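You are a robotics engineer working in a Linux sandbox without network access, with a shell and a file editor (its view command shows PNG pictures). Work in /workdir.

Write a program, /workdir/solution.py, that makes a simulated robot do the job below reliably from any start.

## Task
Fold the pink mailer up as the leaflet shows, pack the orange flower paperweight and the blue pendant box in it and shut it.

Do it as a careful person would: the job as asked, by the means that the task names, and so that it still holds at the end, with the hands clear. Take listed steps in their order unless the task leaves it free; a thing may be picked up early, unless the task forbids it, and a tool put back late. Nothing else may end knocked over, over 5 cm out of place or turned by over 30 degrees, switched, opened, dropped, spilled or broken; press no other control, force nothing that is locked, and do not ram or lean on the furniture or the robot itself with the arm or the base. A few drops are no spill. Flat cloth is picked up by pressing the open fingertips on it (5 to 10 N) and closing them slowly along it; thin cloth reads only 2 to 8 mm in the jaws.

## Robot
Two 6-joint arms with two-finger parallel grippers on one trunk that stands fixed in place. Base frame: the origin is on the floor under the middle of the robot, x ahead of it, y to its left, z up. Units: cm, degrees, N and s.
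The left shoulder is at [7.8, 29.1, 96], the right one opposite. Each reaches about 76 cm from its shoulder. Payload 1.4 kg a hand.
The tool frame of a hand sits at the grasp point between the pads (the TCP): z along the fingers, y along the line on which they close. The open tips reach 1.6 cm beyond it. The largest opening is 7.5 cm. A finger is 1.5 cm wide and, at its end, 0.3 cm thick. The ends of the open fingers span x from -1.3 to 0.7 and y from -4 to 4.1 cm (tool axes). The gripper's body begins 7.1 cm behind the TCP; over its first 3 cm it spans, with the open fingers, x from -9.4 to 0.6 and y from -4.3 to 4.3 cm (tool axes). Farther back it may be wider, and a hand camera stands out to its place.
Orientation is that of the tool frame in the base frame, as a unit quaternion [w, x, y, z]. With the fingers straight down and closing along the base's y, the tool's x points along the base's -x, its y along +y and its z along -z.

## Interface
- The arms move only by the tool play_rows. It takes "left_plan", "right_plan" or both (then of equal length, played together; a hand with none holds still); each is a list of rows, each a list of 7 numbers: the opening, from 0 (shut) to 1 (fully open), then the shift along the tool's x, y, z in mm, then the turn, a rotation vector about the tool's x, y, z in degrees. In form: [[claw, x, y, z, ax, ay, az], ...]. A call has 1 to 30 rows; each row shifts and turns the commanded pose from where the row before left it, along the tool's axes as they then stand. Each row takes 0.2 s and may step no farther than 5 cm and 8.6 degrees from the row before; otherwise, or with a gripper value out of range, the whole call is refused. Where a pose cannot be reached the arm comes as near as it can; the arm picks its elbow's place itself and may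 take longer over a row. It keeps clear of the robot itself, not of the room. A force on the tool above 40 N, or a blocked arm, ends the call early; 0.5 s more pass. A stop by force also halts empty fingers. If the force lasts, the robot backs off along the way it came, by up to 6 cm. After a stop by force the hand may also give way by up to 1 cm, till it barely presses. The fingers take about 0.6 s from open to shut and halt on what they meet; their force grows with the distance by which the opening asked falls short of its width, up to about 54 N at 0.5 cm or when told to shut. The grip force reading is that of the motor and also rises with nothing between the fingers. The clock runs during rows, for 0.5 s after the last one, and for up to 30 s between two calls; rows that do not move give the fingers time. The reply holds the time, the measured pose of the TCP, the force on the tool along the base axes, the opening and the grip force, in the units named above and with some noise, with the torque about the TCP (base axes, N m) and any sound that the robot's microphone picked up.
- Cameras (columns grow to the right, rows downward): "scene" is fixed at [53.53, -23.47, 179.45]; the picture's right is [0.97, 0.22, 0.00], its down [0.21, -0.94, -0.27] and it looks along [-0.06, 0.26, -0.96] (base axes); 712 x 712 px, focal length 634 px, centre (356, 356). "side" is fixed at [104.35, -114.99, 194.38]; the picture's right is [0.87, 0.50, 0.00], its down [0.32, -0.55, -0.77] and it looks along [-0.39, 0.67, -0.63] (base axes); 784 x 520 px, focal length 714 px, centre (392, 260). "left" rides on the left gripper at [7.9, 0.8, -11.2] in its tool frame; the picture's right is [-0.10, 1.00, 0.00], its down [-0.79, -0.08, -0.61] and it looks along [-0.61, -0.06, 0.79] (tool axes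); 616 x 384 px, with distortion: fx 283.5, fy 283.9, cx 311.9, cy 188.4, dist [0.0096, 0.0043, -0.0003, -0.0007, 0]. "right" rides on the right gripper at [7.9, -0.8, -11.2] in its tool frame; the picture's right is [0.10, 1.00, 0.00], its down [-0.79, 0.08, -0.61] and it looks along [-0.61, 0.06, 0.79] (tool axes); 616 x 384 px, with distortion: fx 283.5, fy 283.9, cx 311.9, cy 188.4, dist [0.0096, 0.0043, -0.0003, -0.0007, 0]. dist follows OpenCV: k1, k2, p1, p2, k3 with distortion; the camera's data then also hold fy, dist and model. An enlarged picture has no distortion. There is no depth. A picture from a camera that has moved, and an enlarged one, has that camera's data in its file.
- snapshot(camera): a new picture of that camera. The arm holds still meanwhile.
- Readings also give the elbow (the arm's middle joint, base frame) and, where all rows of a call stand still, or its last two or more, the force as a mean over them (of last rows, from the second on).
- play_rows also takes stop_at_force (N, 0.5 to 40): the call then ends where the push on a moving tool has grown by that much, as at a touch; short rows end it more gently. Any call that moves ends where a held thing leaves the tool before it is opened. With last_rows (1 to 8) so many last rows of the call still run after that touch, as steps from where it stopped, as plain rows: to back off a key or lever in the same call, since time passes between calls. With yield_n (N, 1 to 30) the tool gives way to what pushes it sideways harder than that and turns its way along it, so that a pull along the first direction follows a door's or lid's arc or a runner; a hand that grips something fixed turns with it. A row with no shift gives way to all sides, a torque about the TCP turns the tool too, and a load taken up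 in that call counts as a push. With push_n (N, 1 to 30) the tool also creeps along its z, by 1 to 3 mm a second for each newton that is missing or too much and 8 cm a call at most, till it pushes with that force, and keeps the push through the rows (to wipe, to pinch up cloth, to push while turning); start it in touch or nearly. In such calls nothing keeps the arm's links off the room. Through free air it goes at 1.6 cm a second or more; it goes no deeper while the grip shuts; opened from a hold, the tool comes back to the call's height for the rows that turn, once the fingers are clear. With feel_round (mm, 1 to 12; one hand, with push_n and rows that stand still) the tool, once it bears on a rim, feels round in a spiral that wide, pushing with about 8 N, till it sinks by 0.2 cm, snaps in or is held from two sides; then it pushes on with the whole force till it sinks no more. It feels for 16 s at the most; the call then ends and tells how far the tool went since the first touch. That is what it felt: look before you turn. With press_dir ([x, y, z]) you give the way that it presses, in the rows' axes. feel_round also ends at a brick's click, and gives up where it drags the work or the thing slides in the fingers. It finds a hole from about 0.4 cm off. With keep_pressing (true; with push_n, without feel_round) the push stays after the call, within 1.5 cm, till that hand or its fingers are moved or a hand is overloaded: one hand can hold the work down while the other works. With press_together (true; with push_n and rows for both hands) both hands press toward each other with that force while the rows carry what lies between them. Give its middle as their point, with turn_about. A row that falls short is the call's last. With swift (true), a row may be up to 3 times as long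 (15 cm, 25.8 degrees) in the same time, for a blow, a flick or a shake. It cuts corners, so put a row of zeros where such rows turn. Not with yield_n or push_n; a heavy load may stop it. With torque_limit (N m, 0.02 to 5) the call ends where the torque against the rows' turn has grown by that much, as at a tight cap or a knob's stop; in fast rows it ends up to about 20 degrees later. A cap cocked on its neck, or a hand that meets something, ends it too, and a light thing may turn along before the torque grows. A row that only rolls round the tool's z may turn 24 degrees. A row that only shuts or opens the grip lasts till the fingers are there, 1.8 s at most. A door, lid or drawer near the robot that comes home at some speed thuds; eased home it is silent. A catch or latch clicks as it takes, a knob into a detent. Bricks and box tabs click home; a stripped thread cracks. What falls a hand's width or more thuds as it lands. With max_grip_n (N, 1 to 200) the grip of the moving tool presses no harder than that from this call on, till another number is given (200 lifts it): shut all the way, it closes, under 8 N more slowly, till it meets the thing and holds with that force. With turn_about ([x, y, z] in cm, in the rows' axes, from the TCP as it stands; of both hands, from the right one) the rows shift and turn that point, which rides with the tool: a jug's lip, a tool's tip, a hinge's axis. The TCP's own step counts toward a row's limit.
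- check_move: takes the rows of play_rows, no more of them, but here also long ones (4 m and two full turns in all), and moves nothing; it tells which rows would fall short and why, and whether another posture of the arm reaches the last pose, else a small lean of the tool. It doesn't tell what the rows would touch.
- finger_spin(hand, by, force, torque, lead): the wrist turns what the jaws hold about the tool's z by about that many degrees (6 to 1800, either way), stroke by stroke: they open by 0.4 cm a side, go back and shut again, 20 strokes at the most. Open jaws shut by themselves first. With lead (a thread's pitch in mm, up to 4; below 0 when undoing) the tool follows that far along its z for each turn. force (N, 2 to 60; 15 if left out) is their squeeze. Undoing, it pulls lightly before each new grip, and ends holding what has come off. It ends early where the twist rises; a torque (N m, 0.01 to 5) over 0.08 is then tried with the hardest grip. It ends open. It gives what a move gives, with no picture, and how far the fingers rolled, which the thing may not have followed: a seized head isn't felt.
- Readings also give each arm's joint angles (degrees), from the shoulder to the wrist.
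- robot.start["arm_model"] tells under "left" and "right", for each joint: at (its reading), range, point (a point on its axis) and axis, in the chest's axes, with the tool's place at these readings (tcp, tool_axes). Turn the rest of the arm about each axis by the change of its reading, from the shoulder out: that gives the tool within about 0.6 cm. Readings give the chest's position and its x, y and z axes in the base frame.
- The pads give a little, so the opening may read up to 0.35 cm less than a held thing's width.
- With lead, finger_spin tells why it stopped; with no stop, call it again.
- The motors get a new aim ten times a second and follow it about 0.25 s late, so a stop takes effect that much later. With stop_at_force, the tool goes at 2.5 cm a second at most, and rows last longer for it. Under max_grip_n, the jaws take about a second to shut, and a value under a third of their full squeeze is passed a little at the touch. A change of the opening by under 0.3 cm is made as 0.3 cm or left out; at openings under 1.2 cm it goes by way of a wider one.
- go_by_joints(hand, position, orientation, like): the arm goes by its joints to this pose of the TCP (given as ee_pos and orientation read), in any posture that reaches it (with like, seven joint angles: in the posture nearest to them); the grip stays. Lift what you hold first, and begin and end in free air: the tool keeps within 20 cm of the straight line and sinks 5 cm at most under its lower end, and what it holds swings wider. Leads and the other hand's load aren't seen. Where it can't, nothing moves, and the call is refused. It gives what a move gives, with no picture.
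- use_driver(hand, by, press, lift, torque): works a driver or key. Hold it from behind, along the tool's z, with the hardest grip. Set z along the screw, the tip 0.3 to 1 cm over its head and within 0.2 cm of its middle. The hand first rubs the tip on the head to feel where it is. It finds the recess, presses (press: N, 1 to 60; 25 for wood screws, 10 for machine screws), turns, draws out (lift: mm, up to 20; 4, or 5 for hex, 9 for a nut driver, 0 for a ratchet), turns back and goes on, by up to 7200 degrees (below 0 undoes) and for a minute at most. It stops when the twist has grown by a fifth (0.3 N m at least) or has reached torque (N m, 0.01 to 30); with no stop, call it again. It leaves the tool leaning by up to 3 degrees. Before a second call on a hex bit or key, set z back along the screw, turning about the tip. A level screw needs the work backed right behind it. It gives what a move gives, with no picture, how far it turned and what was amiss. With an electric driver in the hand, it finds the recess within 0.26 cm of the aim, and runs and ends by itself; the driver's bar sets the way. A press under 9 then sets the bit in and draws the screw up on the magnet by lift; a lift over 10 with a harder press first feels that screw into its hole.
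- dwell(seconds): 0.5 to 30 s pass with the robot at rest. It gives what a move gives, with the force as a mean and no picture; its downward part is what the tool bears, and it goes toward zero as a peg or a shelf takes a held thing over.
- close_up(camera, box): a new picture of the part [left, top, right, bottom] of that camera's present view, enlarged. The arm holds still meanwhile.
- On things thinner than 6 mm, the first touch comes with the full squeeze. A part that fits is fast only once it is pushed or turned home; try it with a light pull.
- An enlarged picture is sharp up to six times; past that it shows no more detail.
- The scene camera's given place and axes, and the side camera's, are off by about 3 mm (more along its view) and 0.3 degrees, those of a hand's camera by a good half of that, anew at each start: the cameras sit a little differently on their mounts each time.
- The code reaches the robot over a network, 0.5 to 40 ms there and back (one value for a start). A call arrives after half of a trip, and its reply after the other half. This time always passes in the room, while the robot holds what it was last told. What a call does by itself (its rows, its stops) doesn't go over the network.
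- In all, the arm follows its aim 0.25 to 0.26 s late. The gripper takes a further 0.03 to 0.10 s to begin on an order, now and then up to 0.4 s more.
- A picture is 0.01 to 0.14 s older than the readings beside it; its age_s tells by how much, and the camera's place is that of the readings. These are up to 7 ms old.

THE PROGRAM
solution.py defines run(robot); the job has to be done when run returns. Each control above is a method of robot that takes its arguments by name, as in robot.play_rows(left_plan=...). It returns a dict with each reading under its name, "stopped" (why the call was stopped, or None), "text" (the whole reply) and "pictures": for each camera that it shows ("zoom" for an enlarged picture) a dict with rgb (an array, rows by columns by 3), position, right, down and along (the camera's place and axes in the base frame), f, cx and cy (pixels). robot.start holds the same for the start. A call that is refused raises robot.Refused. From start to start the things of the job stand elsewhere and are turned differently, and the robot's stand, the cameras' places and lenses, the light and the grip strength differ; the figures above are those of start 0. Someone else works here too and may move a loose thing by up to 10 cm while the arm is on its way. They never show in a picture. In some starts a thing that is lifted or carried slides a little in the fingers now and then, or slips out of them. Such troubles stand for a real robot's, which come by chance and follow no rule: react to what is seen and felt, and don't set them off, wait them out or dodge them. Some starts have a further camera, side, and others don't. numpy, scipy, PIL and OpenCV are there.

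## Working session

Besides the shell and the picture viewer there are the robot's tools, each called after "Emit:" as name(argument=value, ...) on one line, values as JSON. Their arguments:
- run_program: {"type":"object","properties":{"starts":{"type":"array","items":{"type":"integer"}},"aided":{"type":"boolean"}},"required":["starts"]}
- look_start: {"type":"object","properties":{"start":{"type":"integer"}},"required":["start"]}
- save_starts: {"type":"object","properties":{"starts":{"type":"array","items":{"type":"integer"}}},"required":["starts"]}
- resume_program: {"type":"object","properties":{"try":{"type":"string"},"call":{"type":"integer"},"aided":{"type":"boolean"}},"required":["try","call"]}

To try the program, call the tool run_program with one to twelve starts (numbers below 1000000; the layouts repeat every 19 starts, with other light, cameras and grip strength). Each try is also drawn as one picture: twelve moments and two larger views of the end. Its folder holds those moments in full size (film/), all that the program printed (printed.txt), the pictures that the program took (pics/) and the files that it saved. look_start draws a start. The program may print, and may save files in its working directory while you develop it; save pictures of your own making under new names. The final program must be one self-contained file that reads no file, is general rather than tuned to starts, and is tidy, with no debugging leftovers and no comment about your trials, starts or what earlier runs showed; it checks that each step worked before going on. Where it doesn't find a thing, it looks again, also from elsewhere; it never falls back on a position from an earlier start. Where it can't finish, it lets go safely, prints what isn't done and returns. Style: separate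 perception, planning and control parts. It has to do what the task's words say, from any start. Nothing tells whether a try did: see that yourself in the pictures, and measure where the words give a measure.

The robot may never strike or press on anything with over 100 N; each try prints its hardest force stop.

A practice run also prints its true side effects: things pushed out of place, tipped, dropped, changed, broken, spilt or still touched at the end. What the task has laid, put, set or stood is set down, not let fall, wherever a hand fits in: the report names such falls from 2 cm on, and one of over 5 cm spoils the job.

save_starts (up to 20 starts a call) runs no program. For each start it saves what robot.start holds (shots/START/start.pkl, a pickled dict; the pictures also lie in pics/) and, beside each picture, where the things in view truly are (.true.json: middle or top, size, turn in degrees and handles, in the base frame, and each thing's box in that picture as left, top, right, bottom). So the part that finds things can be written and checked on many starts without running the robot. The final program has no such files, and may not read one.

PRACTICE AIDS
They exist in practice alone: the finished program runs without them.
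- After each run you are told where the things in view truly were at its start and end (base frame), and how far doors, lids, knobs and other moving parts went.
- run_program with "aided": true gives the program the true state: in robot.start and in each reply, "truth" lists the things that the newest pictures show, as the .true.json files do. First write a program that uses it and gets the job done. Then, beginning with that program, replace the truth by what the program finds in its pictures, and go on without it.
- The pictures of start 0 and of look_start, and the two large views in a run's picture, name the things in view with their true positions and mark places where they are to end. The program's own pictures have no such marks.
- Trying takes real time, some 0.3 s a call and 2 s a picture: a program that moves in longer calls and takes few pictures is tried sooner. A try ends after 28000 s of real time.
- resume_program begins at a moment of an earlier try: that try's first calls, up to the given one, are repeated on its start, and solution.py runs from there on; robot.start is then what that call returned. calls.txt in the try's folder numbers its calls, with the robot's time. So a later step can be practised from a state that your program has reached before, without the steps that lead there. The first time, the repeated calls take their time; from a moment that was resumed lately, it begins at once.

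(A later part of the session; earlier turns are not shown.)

```bash
cd /workdir && cat src/a_geom.py src/b_model.py
```

```text
import time

import cv2
import numpy as np
from scipy.spatial.transform import Rotation

# ============================================================================ geometry

X, Y, Z = np.eye(3)


def unit(v):
    v = np.asarray(v, float)
    return v / np.maximum(np.linalg.norm(v, axis=-1, keepdims=True), 1e-9)


def sin(deg):
    return np.sin(np.radians(deg))


def cos(deg):
    return np.cos(np.radians(deg))


def wrap(deg, period=360):
    return (deg + period / 2) % period - period / 2


def turn(axis, deg):
    """Rotation matrices about a unit axis; the angle may be an array."""
    k = np.cross(np.eye(3), axis)
    deg = np.asarray(deg, float)[..., None, None]
    return np.eye(3) + sin(deg) * k + (1 - cos(deg)) * (k @ k)


def rot_exp(vec):
    return Rotation.from_rotvec(np.radians(vec)).as_matrix()


def rot_log(R):
    return np.degrees(Rotation.from_matrix(R).as_rotvec())


def apply(R, v):
    return (R @ np.asarray(v, float)[..., None])[..., 0]


def transpose(R):
    return np.swapaxes(R, -1, -2)


# ============================================================================ the arms

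SIDE = {"left": 1, "right": -1}
OTHER = {"left": "right", "right": "left"}
JOINT_RANGE = np.array([[-148, 173], [-88, 118], [2, 175], [-88, 88], [2, 178], [-118, 118.0]])
JOINT_FRICTION = np.array([0.3, 1.05, 0.9, 0.7, 0.65, 0.6])  # dead band, degrees
JOINT_STIFFNESS = np.array([80, 80, 80, 10, 10, 10.0])  # N m per radian
UPPER_ARM, FOREARM, WRIST = np.array([0, 0, 26.4]), np.array([-6, 0, 24.5]), 7.4
TIP = np.array([-0.1, 0, 1.6])  # the middle between the fingertips, from the TCP
HAND = np.array([4.4, 0, 16.63]) + TIP  # the same point, from the wrist
FULL_GAP = 7.5
FINGERS_DOWN = np.diag([-1.0, 1, -1])


def link_frames(hand, q):
    """(origin, axes) of the upper arm, the forearm, the wrist link and the fingertips."""
    side = SIDE[hand]
    q = np.moveaxis(np.asarray(q, float), -1, 0)
    swing = turn(Z, -side * q[0])
    upper, fore, wrist = (swing @ turn(Y, a) for a in np.cumsum(q[1:4], axis=0))
    tool = wrist @ turn(X, -side * (q[4] - 90)) @ turn(Z, -side * q[5])
    shoulder = np.array([6, 30 * side, 96]) + 2 * swing[..., 0]
    elbow = shoulder + upper @ UPPER_ARM
    knuckle = elbow + fore @ FOREARM
    centre = knuckle + WRIST * wrist[..., 2]
    return (shoulder, upper), (elbow, fore), (centre, wrist), (centre + tool @ HAND, tool)


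def forward(hand, q):
    return link_frames(hand, q)[3]


def inverse(hand, tip, R):
    """Joint angles for a pose of the fingertips, and the degrees left to the nearest limit."""
    side = SIDE[hand]
    w = np.moveaxis(tip - R @ HAND - [6, 30 * side, 96], -1, 0)
    azimuth = np.degrees(np.arctan2(w[1], w[0]))
    M = turn(Z, -azimuth) @ R
    pitch = np.degrees(np.arctan2(M[..., 0, 2], M[..., 2, 2])) % 360
    yaw = np.degrees(np.arcsin(np.clip(-M[..., 1, 2], -1, 1)))
    M = turn(X, -yaw) @ turn(Y, -pitch) @ M
    roll = np.degrees(np.arctan2(M[..., 1, 0], M[..., 0, 0]))
    out, up = np.hypot(w[0], w[1]) - 2 - WRIST * sin(pitch), w[2] - WRIST * cos(pitch)
    a, b = np.linalg.norm(UPPER_ARM), np.linalg.norm(FOREARM)
    stretch = (out**2 + up**2 - a * a - b * b) / (2 * a * b)
    bend = np.degrees(np.arccos(np.clip(stretch, -1, 1)))
    lift = np.degrees(np.arctan2(out, up) - np.arctan2(b * sin(bend), a + b * cos(bend)))
    elbow = bend + np.degrees(np.arctan2(-FOREARM[0], FOREARM[2]))
    q = np.stack([-side * azimuth, lift, elbow, pitch - lift - elbow, 90 - side * yaw, -side * roll], -1)
    spare = np.minimum(q - JOINT_RANGE[:, 0], JOINT_RANGE[:, 1] - q).min(-1)
    return q, np.minimum(spare, np.where(stretch < 1, 0.4 * bend - 4, 100 * (1 - stretch) - 4))


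def jacobian(hand, q):
    """Shift (cm) and turn (degrees) of the fingertips for a degree of each joint."""
    side = SIDE[hand]
    (shoulder, upper), (elbow, fore), (centre, wrist), (tip, tool) = link_frames(hand, q)
    points = [shoulder - 2 * np.cross(upper[:, 1], Z), shoulder, elbow, elbow + fore @ FOREARM, centre, centre]
    axes = np.array([-side * Z, upper[:, 1], upper[:, 1], upper[:, 1], -side * wrist[:, 0], -side * tool[:, 2]])
    return np.r_[np.radians(np.cross(axes, tip - np.array(points))).T, axes.T]


def beads(a, b, n):
    return np.linspace(np.array(a, float), np.array(b, float), n)


# Spheres (x, y, z, radius) that fill each link, in its frame.
UPPER_BALLS = beads((0, 0, 8, 4), (0, 0, 26.4, 4.2), 4)
FORE_BALLS = np.r_[beads((-5.5, 0, 3, 3.8), (-6, 0, 20, 3.4), 5), [(-6, -1.2, 24.5, 3.6), (-6, 1.2, 24.5, 3.6)]]
WRIST_BALLS = np.array([(-4, 0, -4.5, 3.3), (-4.5, 0, 0, 3.6), (-7.3, 0, 0, 3.6), (0, 0, 0, 3.5)])
PALM_BALLS = np.array(
    [(-4.3, 0, -12.5, 3.2), (-4.3, 0, -15.5, 3.2)]
    + [(x, y, -9.4, 1.6) for x in (-8, -4.3, -0.5) for y in (-3.5, 0, 3.5)]
    + [(1, 0, -13.7, 1), (3.4, 0, -13.7, 1), (5.8, 0, -13.7, 1), (8.8, 0, -13.7, 2.4)]
)
FINGER_BALLS = np.array(
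    [(0, 0.2, -0.4, 0.35), (0.3, 0.25, -1.3, 0.35), (-0.7, 0.25, -1.3, 0.35), (0.2, 0.35, -2.5, 0.45),
     (-1.6, 0.35, -2.5, 0.45), (0.1, 0.55, -4, 0.6), (-1.3, 0.55, -4, 0.6), (-2.6, 0.5, -4, 0.55),
     (-0.2, 0.9, -5.7, 0.9), (-2.2, 0.9, -5.7, 0.9), (-4.2, 0.7, -5.9, 0.8), (-0.5, 1.2, -7.5, 1.2),
     (-3.2, 1.2, -7.5, 1.2), (-5.8, 0.9, -7.6, 0.9), (-8.4, 0.8, -8.2, 0.9)]
)
RADII = np.concatenate([b[:, 3] for b in (UPPER_BALLS, FORE_BALLS, WRIST_BALLS, PALM_BALLS, FINGER_BALLS, FINGER_BALLS)])
FROM_TIP = np.r_[np.full(len(RADII) - 2 * len(FINGER_BALLS), 12.0), -FINGER_BALLS[:, 2], -FINGER_BALLS[:, 2]]


def arm_balls(hand, q, gap):
    """Centres of the spheres that fill an arm, for any number of postures."""
    upper, fore, wrist, tool = link_frames(hand, q)
    finger = FINGER_BALLS[:, :3] + np.asarray(gap, float)[..., None, None] / 2 * Y
    parts = ((upper, UPPER_BALLS), (fore, FORE_BALLS), (wrist, WRIST_BALLS), (tool, PALM_BALLS),
             (tool, finger), (tool, finger * [1, -1, 1]))
    return np.concatenate([p[..., None, :] + balls[..., :3] @ transpose(R) for (p, R), balls in parts], -2)


class Block:
    """A box-shaped obstacle, given by its corners in a frame."""

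    def __init__(self, low, high, origin=(0, 0, 0), axes=np.eye(3)):
        low, high = np.array(low, float), np.array(high, float)
        self.axes, self.half = axes, (high - low) / 2
        self.centre = origin + axes @ (low + high) / 2

    def distance(self, points):
        d = np.abs((points - self.centre) @ self.axes) - self.half
        return np.linalg.norm(np.maximum(d, 0), axis=-1) + np.minimum(d.max(-1), 0)


BEAM = Block((-7.5, -43, 79.8), (16.4, 43, 85.8))
MAST = Block((-7, -5, 85), (3, 5, 160))


# ============================================================================ the mailer

TABLE = 74.0
CARD = 0.3  # thickness
HALF_DEPTH, EAR_U, WALL_U, TOP_U, INNER_U, WING_U = 5.15, 8.49, 8.83, 14.12, 14.81, 7.7
LID_V, TUCK_V = 10.46, 20.42


def blank_panels():
    """name: (parent, point on the crease, way out from it, outline); u to the right, v to the lid."""

    def both(half):
        return half + [(-u, v) for u, v in half[::-1]]

    ear = [(8.5, 5.5), (12.83, 5.5), (13.22, 5.92), (13.22, 8.67), (10.8, 10.07), (8.5, 10.25)]
    front = both([(0.3, -9.35), (0.78, -9.64), (1.07, -10.37), (8.5, -10.37), (8.5, -5.15)])
    tuck = both([(7.24, 20.42), (7.24, 22.86), (7.07, 23.7), (6.6, 24.42), (5.88, 24.89), (5.04, 25.06)])
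    panels = {
        "base": (None, (0, 0), (0, 0), both([(8.83, -5.15), (8.83, 5.15)])),
        "front wall": ("base", (0, -HALF_DEPTH), (0, -1), front),
        "back wall": ("base", (0, HALF_DEPTH), (0, 1), both([(8.5, 5.15), (8.5, 10.46)])),
        "lid": ("back wall", (0, LID_V), (0, 1), both([(7.74, 10.46), (7.74, 20.42)])),
        "tuck flap": ("lid", (0, TUCK_V), (0, 1), tuck),
    }
    for side, s in (("right", 1), ("left", -1)):
        for name, parent, crease, outline in (
            ("front ear", "front wall", EAR_U, [(u, -v) for u, v in ear[::-1]]),
            ("back ear", "back wall", EAR_U, ear),
            ("outer wall", "base", WALL_U, [(8.83, -5.15), (9.4, -5.28), (14.12, -5.28), (14.12, 5.28), (9.4, 5.28), (8.83, 5.15)]),
            ("wall top", side + " outer wall", TOP_U, [(14.12, -4.9), (14.81, -4.87), (14.81, 4.87), (14.12, 4.9)]),
            ("inner wall", side + " wall top", INNER_U, [(14.81, -4.87), (19.88, -4.56), (19.88, 4.56), (14.81, 4.87)]),
            ("lid wing", "lid", WING_U, [(7.74, 10.7), (8.5, 10.85), (9.15, 11.2), (9.85, 11.8), (10.6, 12.6), (12.08, 14.96), (12.08, 18.2), (7.74, 19.75)]),
        ):
            panels[f"{side} {name}"] = (parent, (s * crease, 0), (s, 0), [(s * u, v) for u, v in outline[::s]])
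    flat = lambda points: np.pad(np.array(points, float), [(0, 0)] * (np.ndim(points) - 1) + [(0, 1)])
    return {name: (parent, flat(at), flat(way), flat(outline)) for name, (parent, at, way, outline) in panels.items()}


PANELS = blank_panels()


class Mailer:
    """Where the mailer lies and how far each crease is folded."""

    def __init__(self, xy, yaw, folds=()):
        self.origin, self.yaw = np.array([xy[0], xy[1], TABLE]), yaw
        self.axes = turn(Z, yaw)
        self.folds = {name: 0.0 for name in PANELS}
        self.folds.update(folds)

    def folded(self, changes):
        return Mailer(self.origin, self.yaw, {**self.folds, **changes})

    def at(self, u, v, height=0.0):
        return self.origin + self.axes @ [u, v, height]

    def way(self, u, v, up=0.0):
        return self.axes @ [u, v, up]

    def frames(self):
        """For each panel the (origin, axes) that take a point of the flat blank to its place."""
        frames = {"base": (self.origin + CARD / 2 * Z, self.axes)}
        for name, (parent, crease, way, _) in PANELS.items():
            if parent:
                origin, axes = frames[parent]
                fold = turn(np.cross(way, Z), self.folds[name])
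                frames[name] = (origin + axes @ (crease - fold @ crease), axes @ fold)
        return frames

    def on(self, panel, u, v, inward=0.0):
        """The place of a panel's point, which is given as on the flat blank."""
        origin, axes = self.frames()[panel]
        return origin + axes @ [u, v, inward]

    def facing(self, panel):
        """The way that a panel's inner face looks."""
        return self.frames()[panel][1][:, 2]

    def blocks(self):
        blocks = {}
        for name, frame in self.frames().items():
            outline = PANELS[name][3]
            blocks[name] = Block(outline.min(0) - CARD / 2 * Z, outline.max(0) + CARD / 2 * Z, *frame)
        return blocks
```

```bash
cd /workdir && cat src/c_plan.py src/d_ctrl.py
```

```text
# ============================================================================ planning

REST = np.array([0, -12, 82, 80, 90, 0.0])  # joint angles of an arm that is out of the way
NO_LOAD = np.zeros(6)


class Stuck(Exception):
    """A step can't be planned or didn't work."""


def hand_attitudes():
    leans = [np.eye(3)]
    for tilt in range(8, 73, 8):
        count = 4 * max(2, round(tilt / 8 + 0.6))
        leans += [turn(np.array([cos(a), sin(a), 0]), tilt) for a in np.arange(count) * 360 / count]
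    return np.array([lean @ turn(Z, roll) @ FINGERS_DOWN for lean in leans for roll in range(0, 360, 30)])


ATTITUDES = hand_attitudes()


def tip_reach(R, way, gap=0.0):
    """How far the fingertips' ends stand out from their middle along a way."""
    along = np.abs(way @ R)
    return 0.55 * along[..., 0] + (0.22 + gap / 2) * along[..., 1]


class Scene:
    """What the arms have to keep clear of."""

    def __init__(self, mailer, things):
        self.mailer, self.things = mailer, things

    def clearance(self, balls, mailer=None, touching=(), other=None):
        """Spare room of arm postures, in cm beyond what is needed."""
        room = np.minimum(BEAM.distance(balls), MAST.distance(balls)) - RADII - 2
        room[..., :2] = 9
        near_tip = np.minimum(0.12 * FROM_TIP, 1)
        for name, block in self.things.items():
            gaps = block.distance(balls) - RADII - near_tip
            room = np.minimum(room, np.where(FROM_TIP < 8, 9, gaps) if name in touching else gaps)
        gaps = balls[..., 2] - TABLE
        for name, block in (mailer or self.mailer).blocks().items():
            distance = block.distance(balls)
            gaps = np.minimum(gaps, np.where(FROM_TIP < 7, 9, distance) if name in touching else distance)
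        gaps = (gaps - RADII) / np.maximum(near_tip, 0.3) - 0.6
        room = np.minimum(room, np.where(FROM_TIP < (2 if touching else 0), 9, gaps)).min(-1)
        return room if other is None else np.minimum(room, arm_clearance(balls, other))


def arm_clearance(balls, other):
    """Spare room between postures of one arm and one or more of the other."""
    other = other.reshape(-1, 3)
    radii = np.resize(RADII, len(other))
    squares = (balls**2).sum(-1)[..., None] + (other**2).sum(-1) - 2 * balls @ other.T
    return ((np.sqrt(np.maximum(squares, 0)) - radii).min(-1) - RADII).min(-1) - 1.3


def tightness(room):
    return np.where(room < 0, 40 - 20 * room, 0) + 1.5 * np.maximum(2 - room, 0) ** 2


class Station:
    """A place that the fingertips have to pass, with what is asked of the hand there.

    place and liking are functions of the hand's attitudes; liking is a cost, about 1 for a fair one.
    """

    def __init__(self, place, liking, gap=0.0, mailer=None, touching=(), load=NO_LOAD, steady=1.0, turned=np.eye(3)):
        self.place = place if callable(place) else lambda R: np.broadcast_to(place, R.shape[:-1])
        self.liking, self.gap, self.mailer, self.touching, self.steady = liking, gap, mailer, touching, steady
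        self.load, self.turned = np.r_[load, 0, 0, 0][:6], turned


class Course:
    """The attitudes in which one hand can pass a row of stations."""

    def __init__(self, scene, hand, stations, attitudes=None, keep=420):
        self.hand, self.stations, self.options = hand, stations, []
        attitudes = scene.mailer.axes @ ATTITUDES if attitudes is None else attitudes
        for station in stations:
            R = station.turned @ attitudes
            tips = station.place(R)
            q, spare = inverse(hand, tips, R)
            cost = station.liking(R) + tightness((spare - 7) / 5)
            best = np.argsort(cost)[:keep]
            best = best[cost[best] <= max(35, cost.min())]
            balls = arm_balls(hand, q[best], station.gap)
            cost = cost[best] + tightness(scene.clearance(balls, station.mailer, station.touching))
            self.options.append((cost, q[best], tips[best], attitudes[best], balls))

    def best(self, other=None, start=None):
        """(cost, poses, spheres) of the best way through, past the other arm's spheres."""
        total, trail, before = None, [], None
        for station, (cost, q, _, R, balls) in zip(self.stations, self.options):
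            if other is not None:
                cost = cost + tightness(arm_clearance(balls, other))
            if total is None:
                total = cost if start is None else cost + np.abs(q - start).max(1) / 120
            else:
                swing = np.degrees(np.arccos(np.clip((np.einsum("aij,bij->ab", R, before[1]) - 1) / 2, -1, 1)))
                jump = np.abs(q[:, None] - before[0]).max(-1)
                step = total + station.steady * (swing / 25 + (swing / 22) ** 2) + 50 * (jump > 70)
                trail.append(step.argmin(1))
                total = cost + step.min(1)
            before = q, R
        picks = [total.argmin()]
        for back in trail[::-1]:
            picks.insert(0, back[picks[0]])
        chosen = [[part[k] for part in option] for option, k in zip(self.options, picks)]
        poses = [Pose(c[2], s.turned @ c[3], s.gap, s.load) for c, s in zip(chosen, self.stations)]
        return total.min(), poses, np.array([c[4] for c in chosen])


class Pose:
    """An aim for one hand: fingertips, attitude, opening and the push (N, N cm) to exert."""

    def __init__(self, tip, R, gap, load=NO_LOAD):
        self.tip, self.R, self.gap, self.load = np.array(tip, float), R, gap, np.r_[load, 0, 0, 0][:6]

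    def but(self, shift=0.0, gap=None, load=None):
        return Pose(self.tip + shift, self.R, self.gap if gap is None else gap, self.load if load is None else load)


def plan_transit(scene, hand, start, goal, gap, other):
    """Joint angles that lead an arm from one posture to another through free air."""
    nodes = [start, goal, REST]
    for end in (start, goal):
        tip, R = forward(hand, end)
        home = unit((forward(hand, REST)[0] - tip) * [1, 1, 0])
        for shift in (4 * Z, 10 * Z, 18 * Z, -6 * R[:, 2], 6 * home + 3 * Z, 10 * home + 12 * Z, 5 * X + 6 * Z):
            nodes.append(inverse(hand, tip + shift, R)[0])
    chance = np.random.default_rng(0)
    mix = chance.dirichlet([1, 1, 0.7], 90) @ np.array(nodes[:3])
    nodes = np.r_[nodes, mix + chance.normal(0, [12, 14, 14, 18, 18, 25], mix.shape)]
    room = lambda q: scene.clearance(arm_balls(hand, q, gap), other=other)
    spare = room(nodes)
    usable = (spare > 1) & (nodes > JOINT_RANGE[:, 0] + 6).all(1) & (nodes < JOINT_RANGE[:, 1] - 6).all(1) & (nodes[:, 2] > 30)
    usable[:2] = True
    nodes, spare = nodes[usable], spare[usable]
    length = (np.abs(nodes[:, None] - nodes) * [1.5, 1.5, 1.5, 1, 1, 0.8]).max(-1) + 8
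    checked = set()
    for _ in range(250):
        route = shortest_route(length)
        if route is None:
            break
        for a, b in zip(route, route[1:]):
            if (a, b) not in checked:
                checked.add((a, b))
                share = np.linspace(0, 1, int(length[a, b] / 3) + 2)
                ramp = share * length[a, b] / 15
                need = np.minimum(np.minimum(spare[a] - 0.2 + ramp, spare[b] - 0.2 + ramp[::-1]), 1)
                if (room(nodes[a] + share[:, None] * (nodes[b] - nodes[a])) < need).any():
                    length[a, b] = length[b, a] = np.inf
                    break
        else:
            return nodes[route[1:]]
    raise Stuck(f"no free way for the {hand} arm")


def shortest_route(length):
    """The shortest way from node 0 to node 1 of a graph, or None."""
    total, back = length[0].copy(), np.zeros(len(length), int)
    for _ in range(5):
        step = total[:, None] + length
        better = step.min(0) < total
        back, total = np.where(better, step.argmin(0), back), np.minimum(total, step.min(0))
    route = [1]
    while route[0]:
        route.insert(0, back[route[0]])
    return route if np.isfinite(total[1]) else None


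# ============================================================================ control


class Arm:
    """Turns aims into rows, making up for the joints' offsets, friction and give."""

    def __init__(self, hand, reading):
        self.hand, self.offset, self.rub = hand, np.zeros(6), np.zeros(6)
        self.read(reading)
        self.restart(self.gap)

    def read(self, reading):
        R = Rotation.from_quat(np.roll(reading[self.hand + "_orientation"], -1)).as_matrix()
        self.read_pose = reading[self.hand + "_ee_pos"] + R @ TIP, R
        self.read_joints = inverse(self.hand, *self.read_pose)[0]
        self.gap = reading[self.hand + "_finger_gap"]
        self.grip = reading[self.hand + "_gripper_force"]
        self.force = np.array(reading[self.hand + "_ft_force"])

    def restart(self, gap):
        """The command has become the measured pose."""
        self.command = self.read_pose
        self.aim = Pose(*self.pose, gap)

    @property
    def joints(self):
        return self.read_joints + self.offset

    @property
    def pose(self):
        return forward(self.hand, self.joints)

    @property
    def tip(self):
        return self.pose[0]

    @property
    def aim_joints(self):
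        return inverse(self.hand, self.aim.tip, self.aim.R)[0]

    def balls(self):
        return arm_balls(self.hand, self.aim_joints, self.aim.gap)

    def rows_to_joints(self, q, gap):
        tip, R = forward(self.hand, q)
        rows = []
        while True:
            now, axes = self.command
            shift = axes.T @ ((tip - R @ TIP) - (now - axes @ TIP))
            twist = rot_log(axes.T @ R)
            share = 1 / max(np.linalg.norm(shift) / 4.95, np.linalg.norm(twist) / 8.5, 1)
            turned = axes @ rot_exp(twist * share)
            self.command = now - axes @ TIP + axes @ shift * share + turned @ TIP, turned
            rows.append([float(x) for x in (np.clip(gap / FULL_GAP, 0, 1), *shift * share * 10, *twist * share)])
            if share == 1:
                return rows

    def rows_to(self, pose):
        q = inverse(self.hand, pose.tip, pose.R)[0]
        self.rub = np.clip(self.rub + (q - self.aim_joints) / 0.15, -1, 1)
        torque = jacobian(self.hand, q).T @ np.r_[np.degrees(pose.load[:3]), pose.load[3:]] / 100
        self.aim = pose
        return self.rows_to_joints(q - self.offset + JOINT_FRICTION * self.rub + np.degrees(torque / JOINT_STIFFNESS), pose.gap)

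    def rows_along(self, poses, step=3.0, swing=6.0):
        rows = []
        for pose in poses:
            a = self.aim
            twist = rot_log(a.R.T @ pose.R)
            count = max(np.linalg.norm(pose.tip - a.tip) / step, np.linalg.norm(twist) / swing, np.linalg.norm((pose.load - a.load)[:3]) / 4, 1)
            for t in np.linspace(0, 1, int(np.ceil(count - 1e-6)) + 1)[1:]:
                rows += self.rows_to(Pose(a.tip + t * (pose.tip - a.tip), a.R @ rot_exp(t * twist), pose.gap, a.load + t * (pose.load - a.load)))
        return rows

    def rows_through(self, postures, gap):
        rows = []
        for q in postures:
            start = self.aim_joints
            tips, R = forward(self.hand, np.linspace(start, q, 9))
            travel = np.linalg.norm(np.diff(tips, axis=0), axis=1).max() / 4.2
            swing = np.linalg.norm(rot_log(transpose(R[:-1]) @ R[1:]), axis=1).max() / 7.6
            for between in np.linspace(start, q, int(8 * max(travel, swing)) + 2)[1:]:
                rows += self.rows_to(Pose(*forward(self.hand, between), gap))
        return rows

    def rows_to_trim(self):
        """A nudge that takes each joint the last bit through its friction."""
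        error = self.aim_joints - self.joints
        command, way = inverse(self.hand, *self.command)[0], np.sign(error)
        held = np.maximum((command - self.read_joints) * way, 0.7 * JOINT_FRICTION)
        off = np.abs(error) > [0.08, 0.1, 0.1, 0.2, 0.2, 0.5]
        self.rub = np.where(off, way, self.rub)
        return self.rows_to_joints(np.where(off, self.read_joints + error + way * held, command), self.aim.gap)


class Body:
    """Both arms, and the calls that move them."""

    def __init__(self, robot):
        self.robot, self.reading = robot, robot.start
        self.arms = {hand: Arm(hand, robot.start) for hand in SIDE}

    def note(self, reading):
        self.reading = reading
        for arm in self.arms.values():
            if arm.hand + "_ee_pos" in reading:
                arm.read(reading)
        return reading

    def play(self, plans, **options):
        """Plays rows; tells whether they ran to their end."""
        count = max(map(len, plans.values()))
        plans = {hand: rows + [[rows[-1][0], 0, 0, 0, 0, 0, 0]] * (count - len(rows)) for hand, rows in plans.items()}
        for first in range(0, count, 30):
            reply = self.note(self.robot.play_rows(**{hand + "_plan": rows[first:first + 30] for hand, rows in plans.items()}, **options))
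            if reply["stopped"] or "out of reach" in reply["text"]:
                for hand in plans:
                    self.arms[hand].restart(self.arms[hand].aim.gap)
                return False
        return True

    def move(self, hand, poses, step=3.0, swing=6.0, **options):
        return self.play({hand: self.arms[hand].rows_along(poses, step, swing)}, **options)

    def trim(self, hand, tolerance=0.12, tries=2):
        arm = self.arms[hand]
        for _ in range(tries):
            if np.linalg.norm(arm.tip - arm.aim.tip) > tolerance:
                self.play({hand: arm.rows_to_trim()})

    def travel(self, scene, hand, pose):
        """Takes a hand through free air to a pose."""
        arm = self.arms[hand]
        goal = inverse(hand, pose.tip, pose.R)[0]
        way = plan_transit(scene, hand, arm.aim_joints, goal, max(pose.gap, min(arm.gap, 3)), self.arms[OTHER[hand]].balls())
        return self.play({hand: arm.rows_through(way, pose.gap)})

    def rest(self, scene, hand):
        return self.travel(scene, hand, Pose(*forward(hand, REST), self.arms[hand].aim.gap))

    def wait(self, seconds):
        self.note(self.robot.dwell(seconds=seconds))
```

```bash
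cd /workdir && cat src/dev2.py src/x_lab.py src/e12.py
```

```text
import base64, zlib, pickle, sys, io
np.set_printoptions(precision=2,suppress=True,linewidth=200)
class Counted:
    def __init__(s,robot,n=0,T=None): s.robot=robot; s.n=n; s.start=robot.start; s.Refused=robot.Refused; s.T=T or {}; s.take(robot.start); s.t=0
    def take(s,r):
        for t in r.get('truth',[]): s.T[t['name'].replace('pink mailer ','')]=t
        s.t=r.get('time_s',0)
    def __getattr__(s,name):
        def call(**kw):
            s.n+=1; r=getattr(s.robot,name)(**kw); s.take(r)
            if name in('play_rows','dwell','go_by_joints'):
                ex=[l[:200] for l in r['text'].split('\n') if not l.startswith(('left_','right_','chest','time_s','left joints','right joints','stops so far'))]
                if ex: print('TEXT',s.n,ex)
            return r
        return call
class Pk(pickle.Pickler):
    def persistent_id(s,o): return 'robot' if isinstance(o,Counted) else None
    def reducer_override(s,o):
        if isinstance(o,np.ndarray) and o.size>30000: return np.zeros,(o.shape,o.dtype)
        if type(o).__name__ in globals() and type(o) is globals()[type(o).__name__] and hasattr(o,'__dict__') and type(o).__module__==Pk.__module__: return getattr,(Ref(type(o).__name__),'obj'),o.__dict__
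        return NotImplemented
class Ref:
    def __init__(s,n): s.n=n
def _dump(o):
    class P(Pk):
        def persistent_id(s,o): return 'robot' if isinstance(o,Counted) else ('new',o.n) if isinstance(o,Ref) else None
    f=io.BytesIO(); P(f).dump(o); return f.getvalue()
def _load(data,robot):
    class H: pass
    class U(pickle.Unpickler):
        def persistent_load(s,k):
            if k=='robot': return robot
            h=H(); h.obj=object.__new__(globals()[k[1]]); return h
    return U(io.BytesIO(data)).load()
def mark(job,name):
    r=job.body.robot; job.body.reading=None
    open(f'mark_{name}.pkl','wb').write(zlib.compress(pickle.dumps((r.n,r.T,_dump(job))))); print('MARK',name,'call',r.n,'t',r.t)
def restore(robot):
    n,T,d=pickle.loads(zlib.decompress(base64.b64decode(STATE))); return _load(d,Counted(robot,n,T))
def true_mailer(r):
    m=r.T['pink mailer']; return Mailer(m['centre'],m['yaw'],{k:t['now'] for k,t in r.T.items() if 'now' in t})
SHORT=lambda k:''.join(w[0].upper() for w in k.split())
def short(f): return ' '.join(f'{SHORT(k)}={v:.0f}' for k,v in f.items() if abs(v)>.9)

def proj(p,P):
    d=np.asarray(P,float)-p['position']; z=d@p['along']
    return np.stack([p['cx']+p['f']*(d@p['right'])/z,p['cy']+p.get('fy',p['f'])*(d@p['down'])/z],-1)
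def undist(p):
    if 'dist' not in p: return p
    K=np.array([[p['f'],0,p['cx']],[0,p['fy'],p['cy']],[0,0,1]])
    return {**{k:v for k,v in p.items() if k!='dist'},'rgb':cv2.undistort(p['rgb'],K,np.array(p['dist']))}
def pinkness(rgb):
    f=rgb.astype(np.float32)+2; return (f[...,0]-f[...,1])/f[...,0]-np.maximum(0,f[...,1]-f[...,2])/f[...,0]*1.5
def moved(p,x,c):
    R=rot_exp(x[3:]); return {**p,'position':c+x[:3]+R@(p['position']-c),**{k:R@p[k] for k in ('right','down','along')}}
def flat_samples():
    S=20; m=np.zeros((45*S,45*S),np.uint8)
    for n,P in PANELS.items(): cv2.fillPoly(m,[np.round((P[3][:,:2]+[22,15])*S).astype(np.int32)],1)
    pts=[];nr=[]
    for n,P in PANELS.items():
        P=P[3][:,:2]
        for a,b in zip(P,np.roll(P,-1,0)):
            L=np.linalg.norm(b-a); k=max(1,int(L/.4)); d=(b-a)/L; nn=np.array([d[1],-d[0]])
            for t in (np.arange(k)+.5)/k:
                x=a+t*(b-a)
                if not any(m[tuple(np.round((x+nn*e+[22,15])*S).astype(int)[::-1])] for e in (.15,.4,.8)): pts.append([*x,.3]); nr.append([*nn,0])
    return np.array(pts),np.array(nr)
def fit_flat(p,Mp,MR,c,x0=None):
    p=undist(p); pts,nr=flat_samples(); P=Mp+pts@MR.T; N=nr@MR.T
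    pk=cv2.GaussianBlur(pinkness(p['rgb']),(0,0),.8); lum=p['rgb'].max(-1).astype(np.float32); H,W=pk.shape
    x=np.zeros(6) if x0 is None else x0.copy()
    for L in (30,30,20,12,8,5,4,4):
        q=moved(p,x,c); Pz=P
        uv=proj(q,Pz); n=proj(q,Pz+N*.05)-uv; tt=proj(q,Pz+np.cross(N,[0,0,1])*.05)-uv; n2=tt[:,::-1]*[1,-1]; n=n2*np.sign((n2*n).sum(1))[:,None]; n/=np.linalg.norm(n,axis=1)[:,None]
        t=np.arange(-L-3,L+3.1,.5); S=(uv[:,None]+t[None,:,None]*n[:,None]).astype(np.float32)
        a=cv2.remap(pk,S[...,0],S[...,1],1,borderValue=np.nan); l=cv2.remap(lum,S[...,0],S[...,1],1)
        g=np.nan_to_num(a[:,4:-8]-a[:,8:-4])*((l[:,12:]>.6*l[:,:-12])&(a[:,:-12]>.15)&(a[:,12:]<.13))
        k=g.argmax(1); ok=(g.max(1)>.06)&((Pz-q['position'])@q['along']>3); d=t[k+6]
        J=np.stack([((proj(moved(p,x+np.eye(6)[i]*.01,c),Pz)-uv)*n).sum(1)/.01 for i in range(6)],1)[ok]; r=d[ok]; dx=np.zeros(6)
        for _ in range(8):
            w=1/(1+((r-J@dx)/max(.7,L/5))**2); Wp=np.diag([1,1,1,.1,.1,.1])
            dx=np.linalg.solve(J.T@(J*w[:,None])+Wp,J.T@(w*r)-Wp@x)
        x+=dx
    return x,ok.sum(),np.median(np.abs(r-J@dx))
def degs(a,b): return np.degrees(np.arccos(np.clip((a*b).sum(-1),-1,1)))
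def lean_cost(way,width): return lambda R:(degs(-R[...,2],unit(way))/width)**2
class Lab:
    def __init__(s,robot):
        s.body=Body(Counted(robot)); s.cams={k:v for k,v in robot.start['pictures'].items()}; s.scene=Scene(true_mailer(s.body.robot),{})
    @property
    def m(s): return s.scene.mailer
    @property
    def r(s): return s.body.robot
    def snap(s,cam): s.cams[cam]=s.r.snapshot(camera=cam)['pictures'][cam]; return s.cams[cam]
    def zoom(s,cam,P,half):
        c=dict(s.cams[cam])
        if cam in SIDE:
            tip,R=s.body.arms[cam].pose; y=SIDE[cam]
            c.update(position=tip+R@(np.array([7.9,.8*y,-11.2])-TIP),right=R@[-.1*y,1,0],down=R@[-.79,-.08*y,-.61],along=R@[-.61,-.06*y,.79])
        u=proj(c,P); r=half*c['f']/((np.asarray(P)-c['position'])@c['along']); H,W=c['rgb'].shape[:2]
        return s.r.close_up(camera=cam,box=[int(max(0,u[0]-r)),int(max(0,u[1]-r)),int(min(W,u[0]+r)),int(min(H,u[1]+r))])['pictures']['zoom']
    def sync(s,tag='',P=None,half=20,cam='scene'):
        if P is not None: s.zoom(cam,s.m.at(*P),half)
        t=true_mailer(s.r); print(tag,'| moved',((t.origin-s.m.origin)@s.m.axes)[:2],t.yaw-s.m.yaw,'tilt',s.r.T['pink mailer']['tilt'],short(t.folds)); return t
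    def look(s,tag='',P=(0,3,3),half=22): s.scene.mailer=s.sync(tag,P,half)
    def loc(s,h): return (s.body.arms[h].tip-s.m.origin)@s.m.axes
    def show(s,h,tag=''):
        a=s.body.arms[h]; print(tag,h,'tip',s.loc(h),'err',(a.tip-a.aim.tip)@s.m.axes,'F',a.force@s.m.axes,'gap',a.gap,a.grip)
    def descr(s,poses):
        out=[]
        for p in poses:
            f=-p.R[:,2]@s.m.axes; x=p.R[:,0]@s.m.axes; out.append(f'{degs(f,Z):.0f}@{np.degrees(np.arctan2(f[1],f[0])):.0f}/x{np.degrees(np.arctan2(x[1],x[0])):.0f}')
        return ' '.join(out)
    def plan(s,h,stations,**kw):
        c,poses,balls=Course(s.scene,h,stations,**kw).best(s.body.arms[OTHER[h]].balls(),s.body.arms[h].aim_joints); print('plan',h,round(c,1),s.descr(poses)); return poses
    def calib(s,h):
        A=[];y=[]; arm=s.body.arms[h]; m=s.m; home=unit((np.array([6,30*SIDE[h],0])-m.origin)*[1,1,0]); lat=np.cross(Z,home)
        for P,way,x in (((-SIDE[h]*6,2,7),Z+.3*home,home),((0,0,7),Z+.4*home+.5*lat,home-lat),((0,5,7),Z+.4*home-.5*lat,home+lat)):
            p=s.plan(h,[Station(m.at(*P),lambda R:lean_cost(way,15)(R)+(degs(R[...,0],unit(x))/40)**2)])[0]
            s.body.travel(s.scene,h,p); s.body.move(h,[p,p]); c=s.snap(h); tip=arm.read_pose[0]
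            x,n,e=fit_flat(c,m.origin,m.axes,tip); J=jacobian(h,arm.read_joints); W=np.array([1,1,1,.2,.2,.2]); A.append(J*W[:,None]); y.append(x*W)
        A=np.vstack(A);y=np.concatenate(y); q=arm.aim_joints-arm.offset; arm.offset=np.linalg.solve(A.T@A+1e-4*np.eye(6),A.T@y); print('calib',h,arm.offset,np.abs(y-A@arm.offset).max())
        arm.aim=Pose(*forward(h,q+arm.offset),arm.aim.gap)
    def drag(s,h,uv,xy,yaw,N=6,gap=7):
        m=s.m; goal=Mailer(xy,yaw,m.folds); k=np.linspace(0,1,4); ms=[Mailer(m.origin+t*(goal.origin-m.origin),m.yaw+t*(yaw-m.yaw),m.folds) for t in k]
        A=np.array([turn(Z,a)@turn(Y,t)@FINGERS_DOWN for a in range(0,360,15) for t in range(-40,41,10)]); cost=np.abs(degs(-A[...,2],Z))/30
        for mm in ms:
            R=mm.axes@A; q,sp=inverse(h,mm.at(*uv,.3),R); cost=cost+tightness((sp-7)/5)+tightness(s.scene.clearance(arm_balls(h,q,gap),mm,('base',),s.body.arms[OTHER[h]].balls()))
        a=A[cost.argmin()]; print('drag',cost.min()); P=[Pose(mm.at(*uv,.3)+Z*tip_reach(mm.axes@a,Z),mm.axes@a,gap,-N*Z) for mm in ms]
        s.body.travel(s.scene,h,P[0].but(3*Z,load=NO_LOAD)); s.body.move(h,[P[0].but(load=NO_LOAD),P[0]],step=1); s.body.move(h,P[1:],step=1,swing=3)
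        s.body.move(h,[P[-1].but(load=NO_LOAD),P[-1].but(4*Z,load=NO_LOAD)],step=1.5); s.scene.mailer=goal
def begin(robot): return Lab(robot) if STATE is None else restore(robot)
def hold_plan(j,h,points,other,gap=0,touching=('base',)):
    best=None
    for k,P in enumerate(points):
        st=[Station(lambda R,z=z:P+Z*(z+tip_reach(R,Z,gap))[...,None],lambda R:(degs(-R[...,2],Z)/35)**2+(np.abs(R[...,2,1])*gap*3)**2,gap,touching=touching,steady=9) for z in (2.5,0)]
        c=Course(j.scene,h,st).best(other,j.body.arms[h].aim_joints)
        if best is None or c[0]+.3*k<best[0]: best=(c[0]+.3*k,*c[1:])
    print('hold',h,round(best[0],1),j.descr(best[1]),(best[1][1].tip-j.m.origin)@j.m.axes); return best[1]
def hold(j,h,poses,N=12):
    j.body.travel(j.scene,h,poses[0]); j.body.move(h,[poses[1],poses[1].but(load=-N*Z)],step=1)
def unhold(j,h):
    a=j.body.arms[h].aim.but(load=NO_LOAD); j.body.move(h,[a,a.but(3*Z)],step=1.5)
def both(j,h,poses,hh,react,**kw):
    b=j.body; rows=[]; hr=[]; base=b.arms[hh].aim
    for p in poses:
        r=b.arms[h].rows_along([p],**kw); rows+=r
        L=np.r_[-react*p.load[:2],base.load[2:]]; a=b.arms[hh].aim.load
        for t in np.linspace(0,1,len(r)+1)[1:]: hr+=b.arms[hh].rows_to(base.but(load=a+t*(L-a)))
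    b.play({h:rows,hh:hr})
ANY=lambda R:np.zeros(len(R))
def upright(width=35): return lambda R:(degs(-R[...,2],Z)/width)**2
def over(x,lim,width): return (np.maximum(x-lim,0)/width)**2
def elev(R,way): return np.degrees(np.arcsin(np.clip(-R[...,2]@way,-1,1)))
def lift_liking(d):
    def f(R):
        lead=sum(L*np.abs(R[:,2,k])*((R[:,:,k]@d)*R[:,2,k]<0) for k,L in((0,1.2),(1,.5)))
        return over(lead,.17,.04)+over(-elev(R,d),-14,5)+upright(45)(R)+(R[:,:,0]@d/.5)**2
    return f
def face_liking(n,least=12):
    return lambda R:over(-elev(R,n),-least,10)+upright(50)(R)
def on_face(P,n,off=0): return lambda R:P+n*(CARD/2+off+tip_reach(R,n))[...,None]
def lift_stations(m,panel,u,v,top=55):
    _,crease,way,_=PANELS[panel]; d=m.axes@way; E=m.on(panel,u,v); lk=lift_liking(d); T=(panel,)
    low=lambda x,z:lambda R:(E+d*x)*[1,1,0]+d*tip_reach(R,d)[:,None]+Z*(TABLE+z+tip_reach(R,Z))[:,None]
    return [Station(low(.8,2.2),lk,touching=T),Station(low(0,0),lk,touching=T,steady=30)]
def sweep_stations(m,panel,u,v,angles,**kw):
    out=[]
    for a in angles:
        mm=m.folded({panel:a}); n=-mm.facing(panel); lk=face_liking(n) if a>=100 else (lambda d:lambda R:over(-elev(R,d),-14,7)+upright(50)(R))(m.axes@PANELS[panel][2])
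        out.append(Station(on_face(mm.on(panel,u,v),n),lk,mailer=mm.folded({panel:a+25}) if a<100 else mm,touching=(panel,),**kw))
    return out
def pair(j,h,stations,points,states,gap=0,attitudes=None,hold_on=('base',)):
    b=j.body; hh=OTHER[h]; work=Course(j.scene,h,stations,attitudes); _,_,free=work.best(); best=None
    for k,P in enumerate(points):
        lk=lambda R:upright(38)(R)+(np.abs(R[...,2,1])*gap*3)**2
        st=[Station(on_face(P+2.5*Z,Z),lk,gap,touching=hold_on)]+[Station(on_face(P,Z),lambda R:lk(R)*.3,gap,mailer=mm,touching=hold_on,steady=30) for mm in states]
        holder=Course(j.scene,hh,st); c,hp,hb=holder.best(free[::max(1,len(free)//4)],b.arms[hh].aim_joints)
        c2,wp,wb=work.best(hb[1],b.arms[h].aim_joints); c,hp,hb=holder.best(wb,b.arms[hh].aim_joints)
        if best is None or c+c2+.5*k<best[0]: best=(c+c2+.5*k,c,c2,hp,wp)
    print('pair',h,np.round(best[:3],1),'hold',(best[3][1].tip-j.m.origin)@j.m.axes,j.descr(best[3][:1]),'work',j.descr(best[4])); return best[3],best[4]
def do_lift(j,h,hover,low,panel,r,top=55,F=6,da=5):
    b=j.body; hh=OTHER[h]; d=j.m.axes@PANELS[panel][2]; arm=b.arms[h]
    b.travel(j.scene,h,hover); b.move(h,[low.but(.6*d+.3*Z),low.but(.5*d,load=-5*Z),low.but(load=-5*Z)],step=.5); both(j,h,[low.but(load=-F*d-5*Z)]*2,hh,1)
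    e=arm.tip-low.tip; print('  touch err',round(e@d,2),round(e[2],2)); low=low.but(Z*(e[2]+.1)+d*np.clip(e@d,-.5,.5))
    arc=lambda a,F:low.but(r*((cos(a)-1)*d+sin(a)*Z),load=-F*(d*cos(a)+Z*sin(a))+min(a/15,1)*(Z*cos(a)-d*sin(a))*1.5*(F>0))
    both(j,h,[arc(a,F) for a in np.arange(da,top+1,da)],hh,1); e=arm.tip-arm.aim.tip; print('  lifted',j.r.T[panel]['now'],'err',round(e@d,2),round(e[2],2))
    both(j,h,[arc(top*.7,F*.6),arc(top*.45,0),arc(top*.45,0).but(1.3*d)],hh,1,step=1); return low
def release(j,h,up=3): unhold(j,h)
def grip_attitudes(n,spread=60,slack=(0,)):
    a=unit(np.cross(n,Z)); dn=np.cross(a,n); dn=dn*-np.sign(dn[2]); out=[]
    for e in slack:
        for phi in range(-spread,spread+1,10):
            z=dn*cos(phi)+a*sin(phi)
            for y in(n,-n): out.append(turn(a,e)@np.c_[np.cross(y,z),y,z])
    return np.array(out)
def shift_by_wall(j,h,xy,yaw):
    b=j.body; m=j.m; p='front wall'; ms=[Mailer(m.origin+t*(np.r_[xy,TABLE]-m.origin),m.yaw+t*(yaw-m.yaw),m.folds) for t in np.linspace(0,1,4)]; best=None
    for u in(-3,3):
        g=lambda mm:mm.on(p,u,-8.3); T=(p,)
        st=[Station(g(m)+4.5*Z,upright(),3,touching=T),Station(g(m),ANY,3,touching=T,steady=30)]+[Station(g(mm),ANY,.3,mm,T,steady=30,turned=turn(Z,mm.yaw-m.yaw)) for mm in ms[1:]]
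        c=Course(j.scene,h,st,grip_attitudes(m.facing(p))).best(b.arms[OTHER[h]].balls(),b.arms[h].aim_joints); best=c if best is None or c[0]<best[0] else best
    P=best[1]; print('shift',round(best[0],1),j.descr(P)); b.travel(j.scene,h,P[0]); b.move(h,[P[1]]); b.move(h,[P[1].but(gap=0)]*3,max_grip_n=20); j.show(h,'grip')
    b.move(h,[q.but(gap=0) for q in P[2:]],step=2,swing=5); b.move(h,[P[-1].but(gap=3)]*3+[P[-1].but(4.5*Z,gap=3)]); j.scene.mailer=ms[-1]
def lift(j,h,hh,panel,H,d,r,tilt,mode,F,dz,amax=14,da=3.5,pic=False,side=0,flip=0):
    b=j.body; H=j.m.at(*H); d=j.m.way(*d); ax=np.cross(d,Z); gap=4 if mode=='pad' else 0; arm=b.arms[h]
    A=np.array([turn(d,side)@turn(ax,-tilt)@np.c_[x,np.cross(-Z,x),-Z] for x in [ax,-ax]]); q,sp=inverse(h,H+d*r,A); R=A[sp.argmax()^flip]
    n=R[:,1]*np.sign(R[:,1]@d); o=-n*gap/2 if gap else n*.25
    lift0=(.25 if gap else .5)*sin(tilt)+.55*abs(sin(side))
    P=lambda x,z,L=NO_LOAD:Pose(H+d*x+Z*(z+lift0)+o,R,gap,L); log=[]
    def note(): e=arm.tip-P(r,0).tip; log.append(f'({e@d:.2f},{e[2]:.2f})')
    b.travel(j.scene,h,P(r+1.3,2)); b.move(h,[P(r+1.2,.3),P(r+1.2,-.7)],step=.5); note(); z0=(arm.tip-P(r,0).tip)[2]
    b.move(h,[P(r+1.2,z0+dz),P(r+.3,z0+dz)],step=.3); note(); b.move(h,[P(r-.6,z0+dz)],step=.3); note(); both(j,h,[P(r,z0,-F*d-1.5*Z)],hh,1); note()
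    if pic: j.zoom(h,H+d*r,2)
    both(j,h,[P(r*cos(a),z0+r*sin(a),-F*(d*cos(a)+Z*sin(a))+Z*min(2,a/4)) for a in np.arange(da,amax+.1,da)],hh,1); note()
    if pic: j.zoom(h,H+d*r,2)
    ang=j.r.T[panel]['now']; both(j,h,[P(r+.2,.6),P(r+1,1)],hh,1); j.zoom('scene',H+d*3,8); t=true_mailer(j.r)
    print(f'{mode} t{tilt} s{side} F{F} dz{dz} -> {ang} rest {t.folds[panel]};',*log,((t.origin-j.m.origin)@j.m.axes)[:2],t.yaw-j.m.yaw); j.scene.mailer=t
def run(robot):
    j=begin(robot); b=j.body; j.snap('scene'); j.snap('left'); m=j.m; h='left'; arm=b.arms[h]
    ob=arm_balls('left',np.array([inverse('left',m.at(-3,-10.4,1),turn(m.way(1,0),t)@m.axes@turn(Z,a)@FINGERS_DOWN)[0] for t in (5,30) for a in (90,)]),3)
    hold(j,'right',hold_plan(j,'right',[m.at(-2,2,.3),m.at(0,2,.3)],ob),18); j.zoom('scene',m.at(0,-7),8)
    for k,(mode,tilt,F,dz,side) in enumerate((('shut',8,7,0,0),('shut',8,7,-.2,0),('shut',8,7,-.4,0),('pad',15,7,0,0),('pad',15,7,-.2,0),('pad',15,7,-.4,0),('shut',0,7,-.2,0),('shut',16,7,-.2,0),('shut',8,7,-.2,15),('shut',8,7,-.2,-15),('pad',30,7,-.2,0),('pad',15,7,-.2,-15))):
        lift(j,'left','right','front wall',(-3,-5.15),(0,-1),5.22,tilt,mode,F,dz,pic=k in(4,),side=side,amax=12,da=3)
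```

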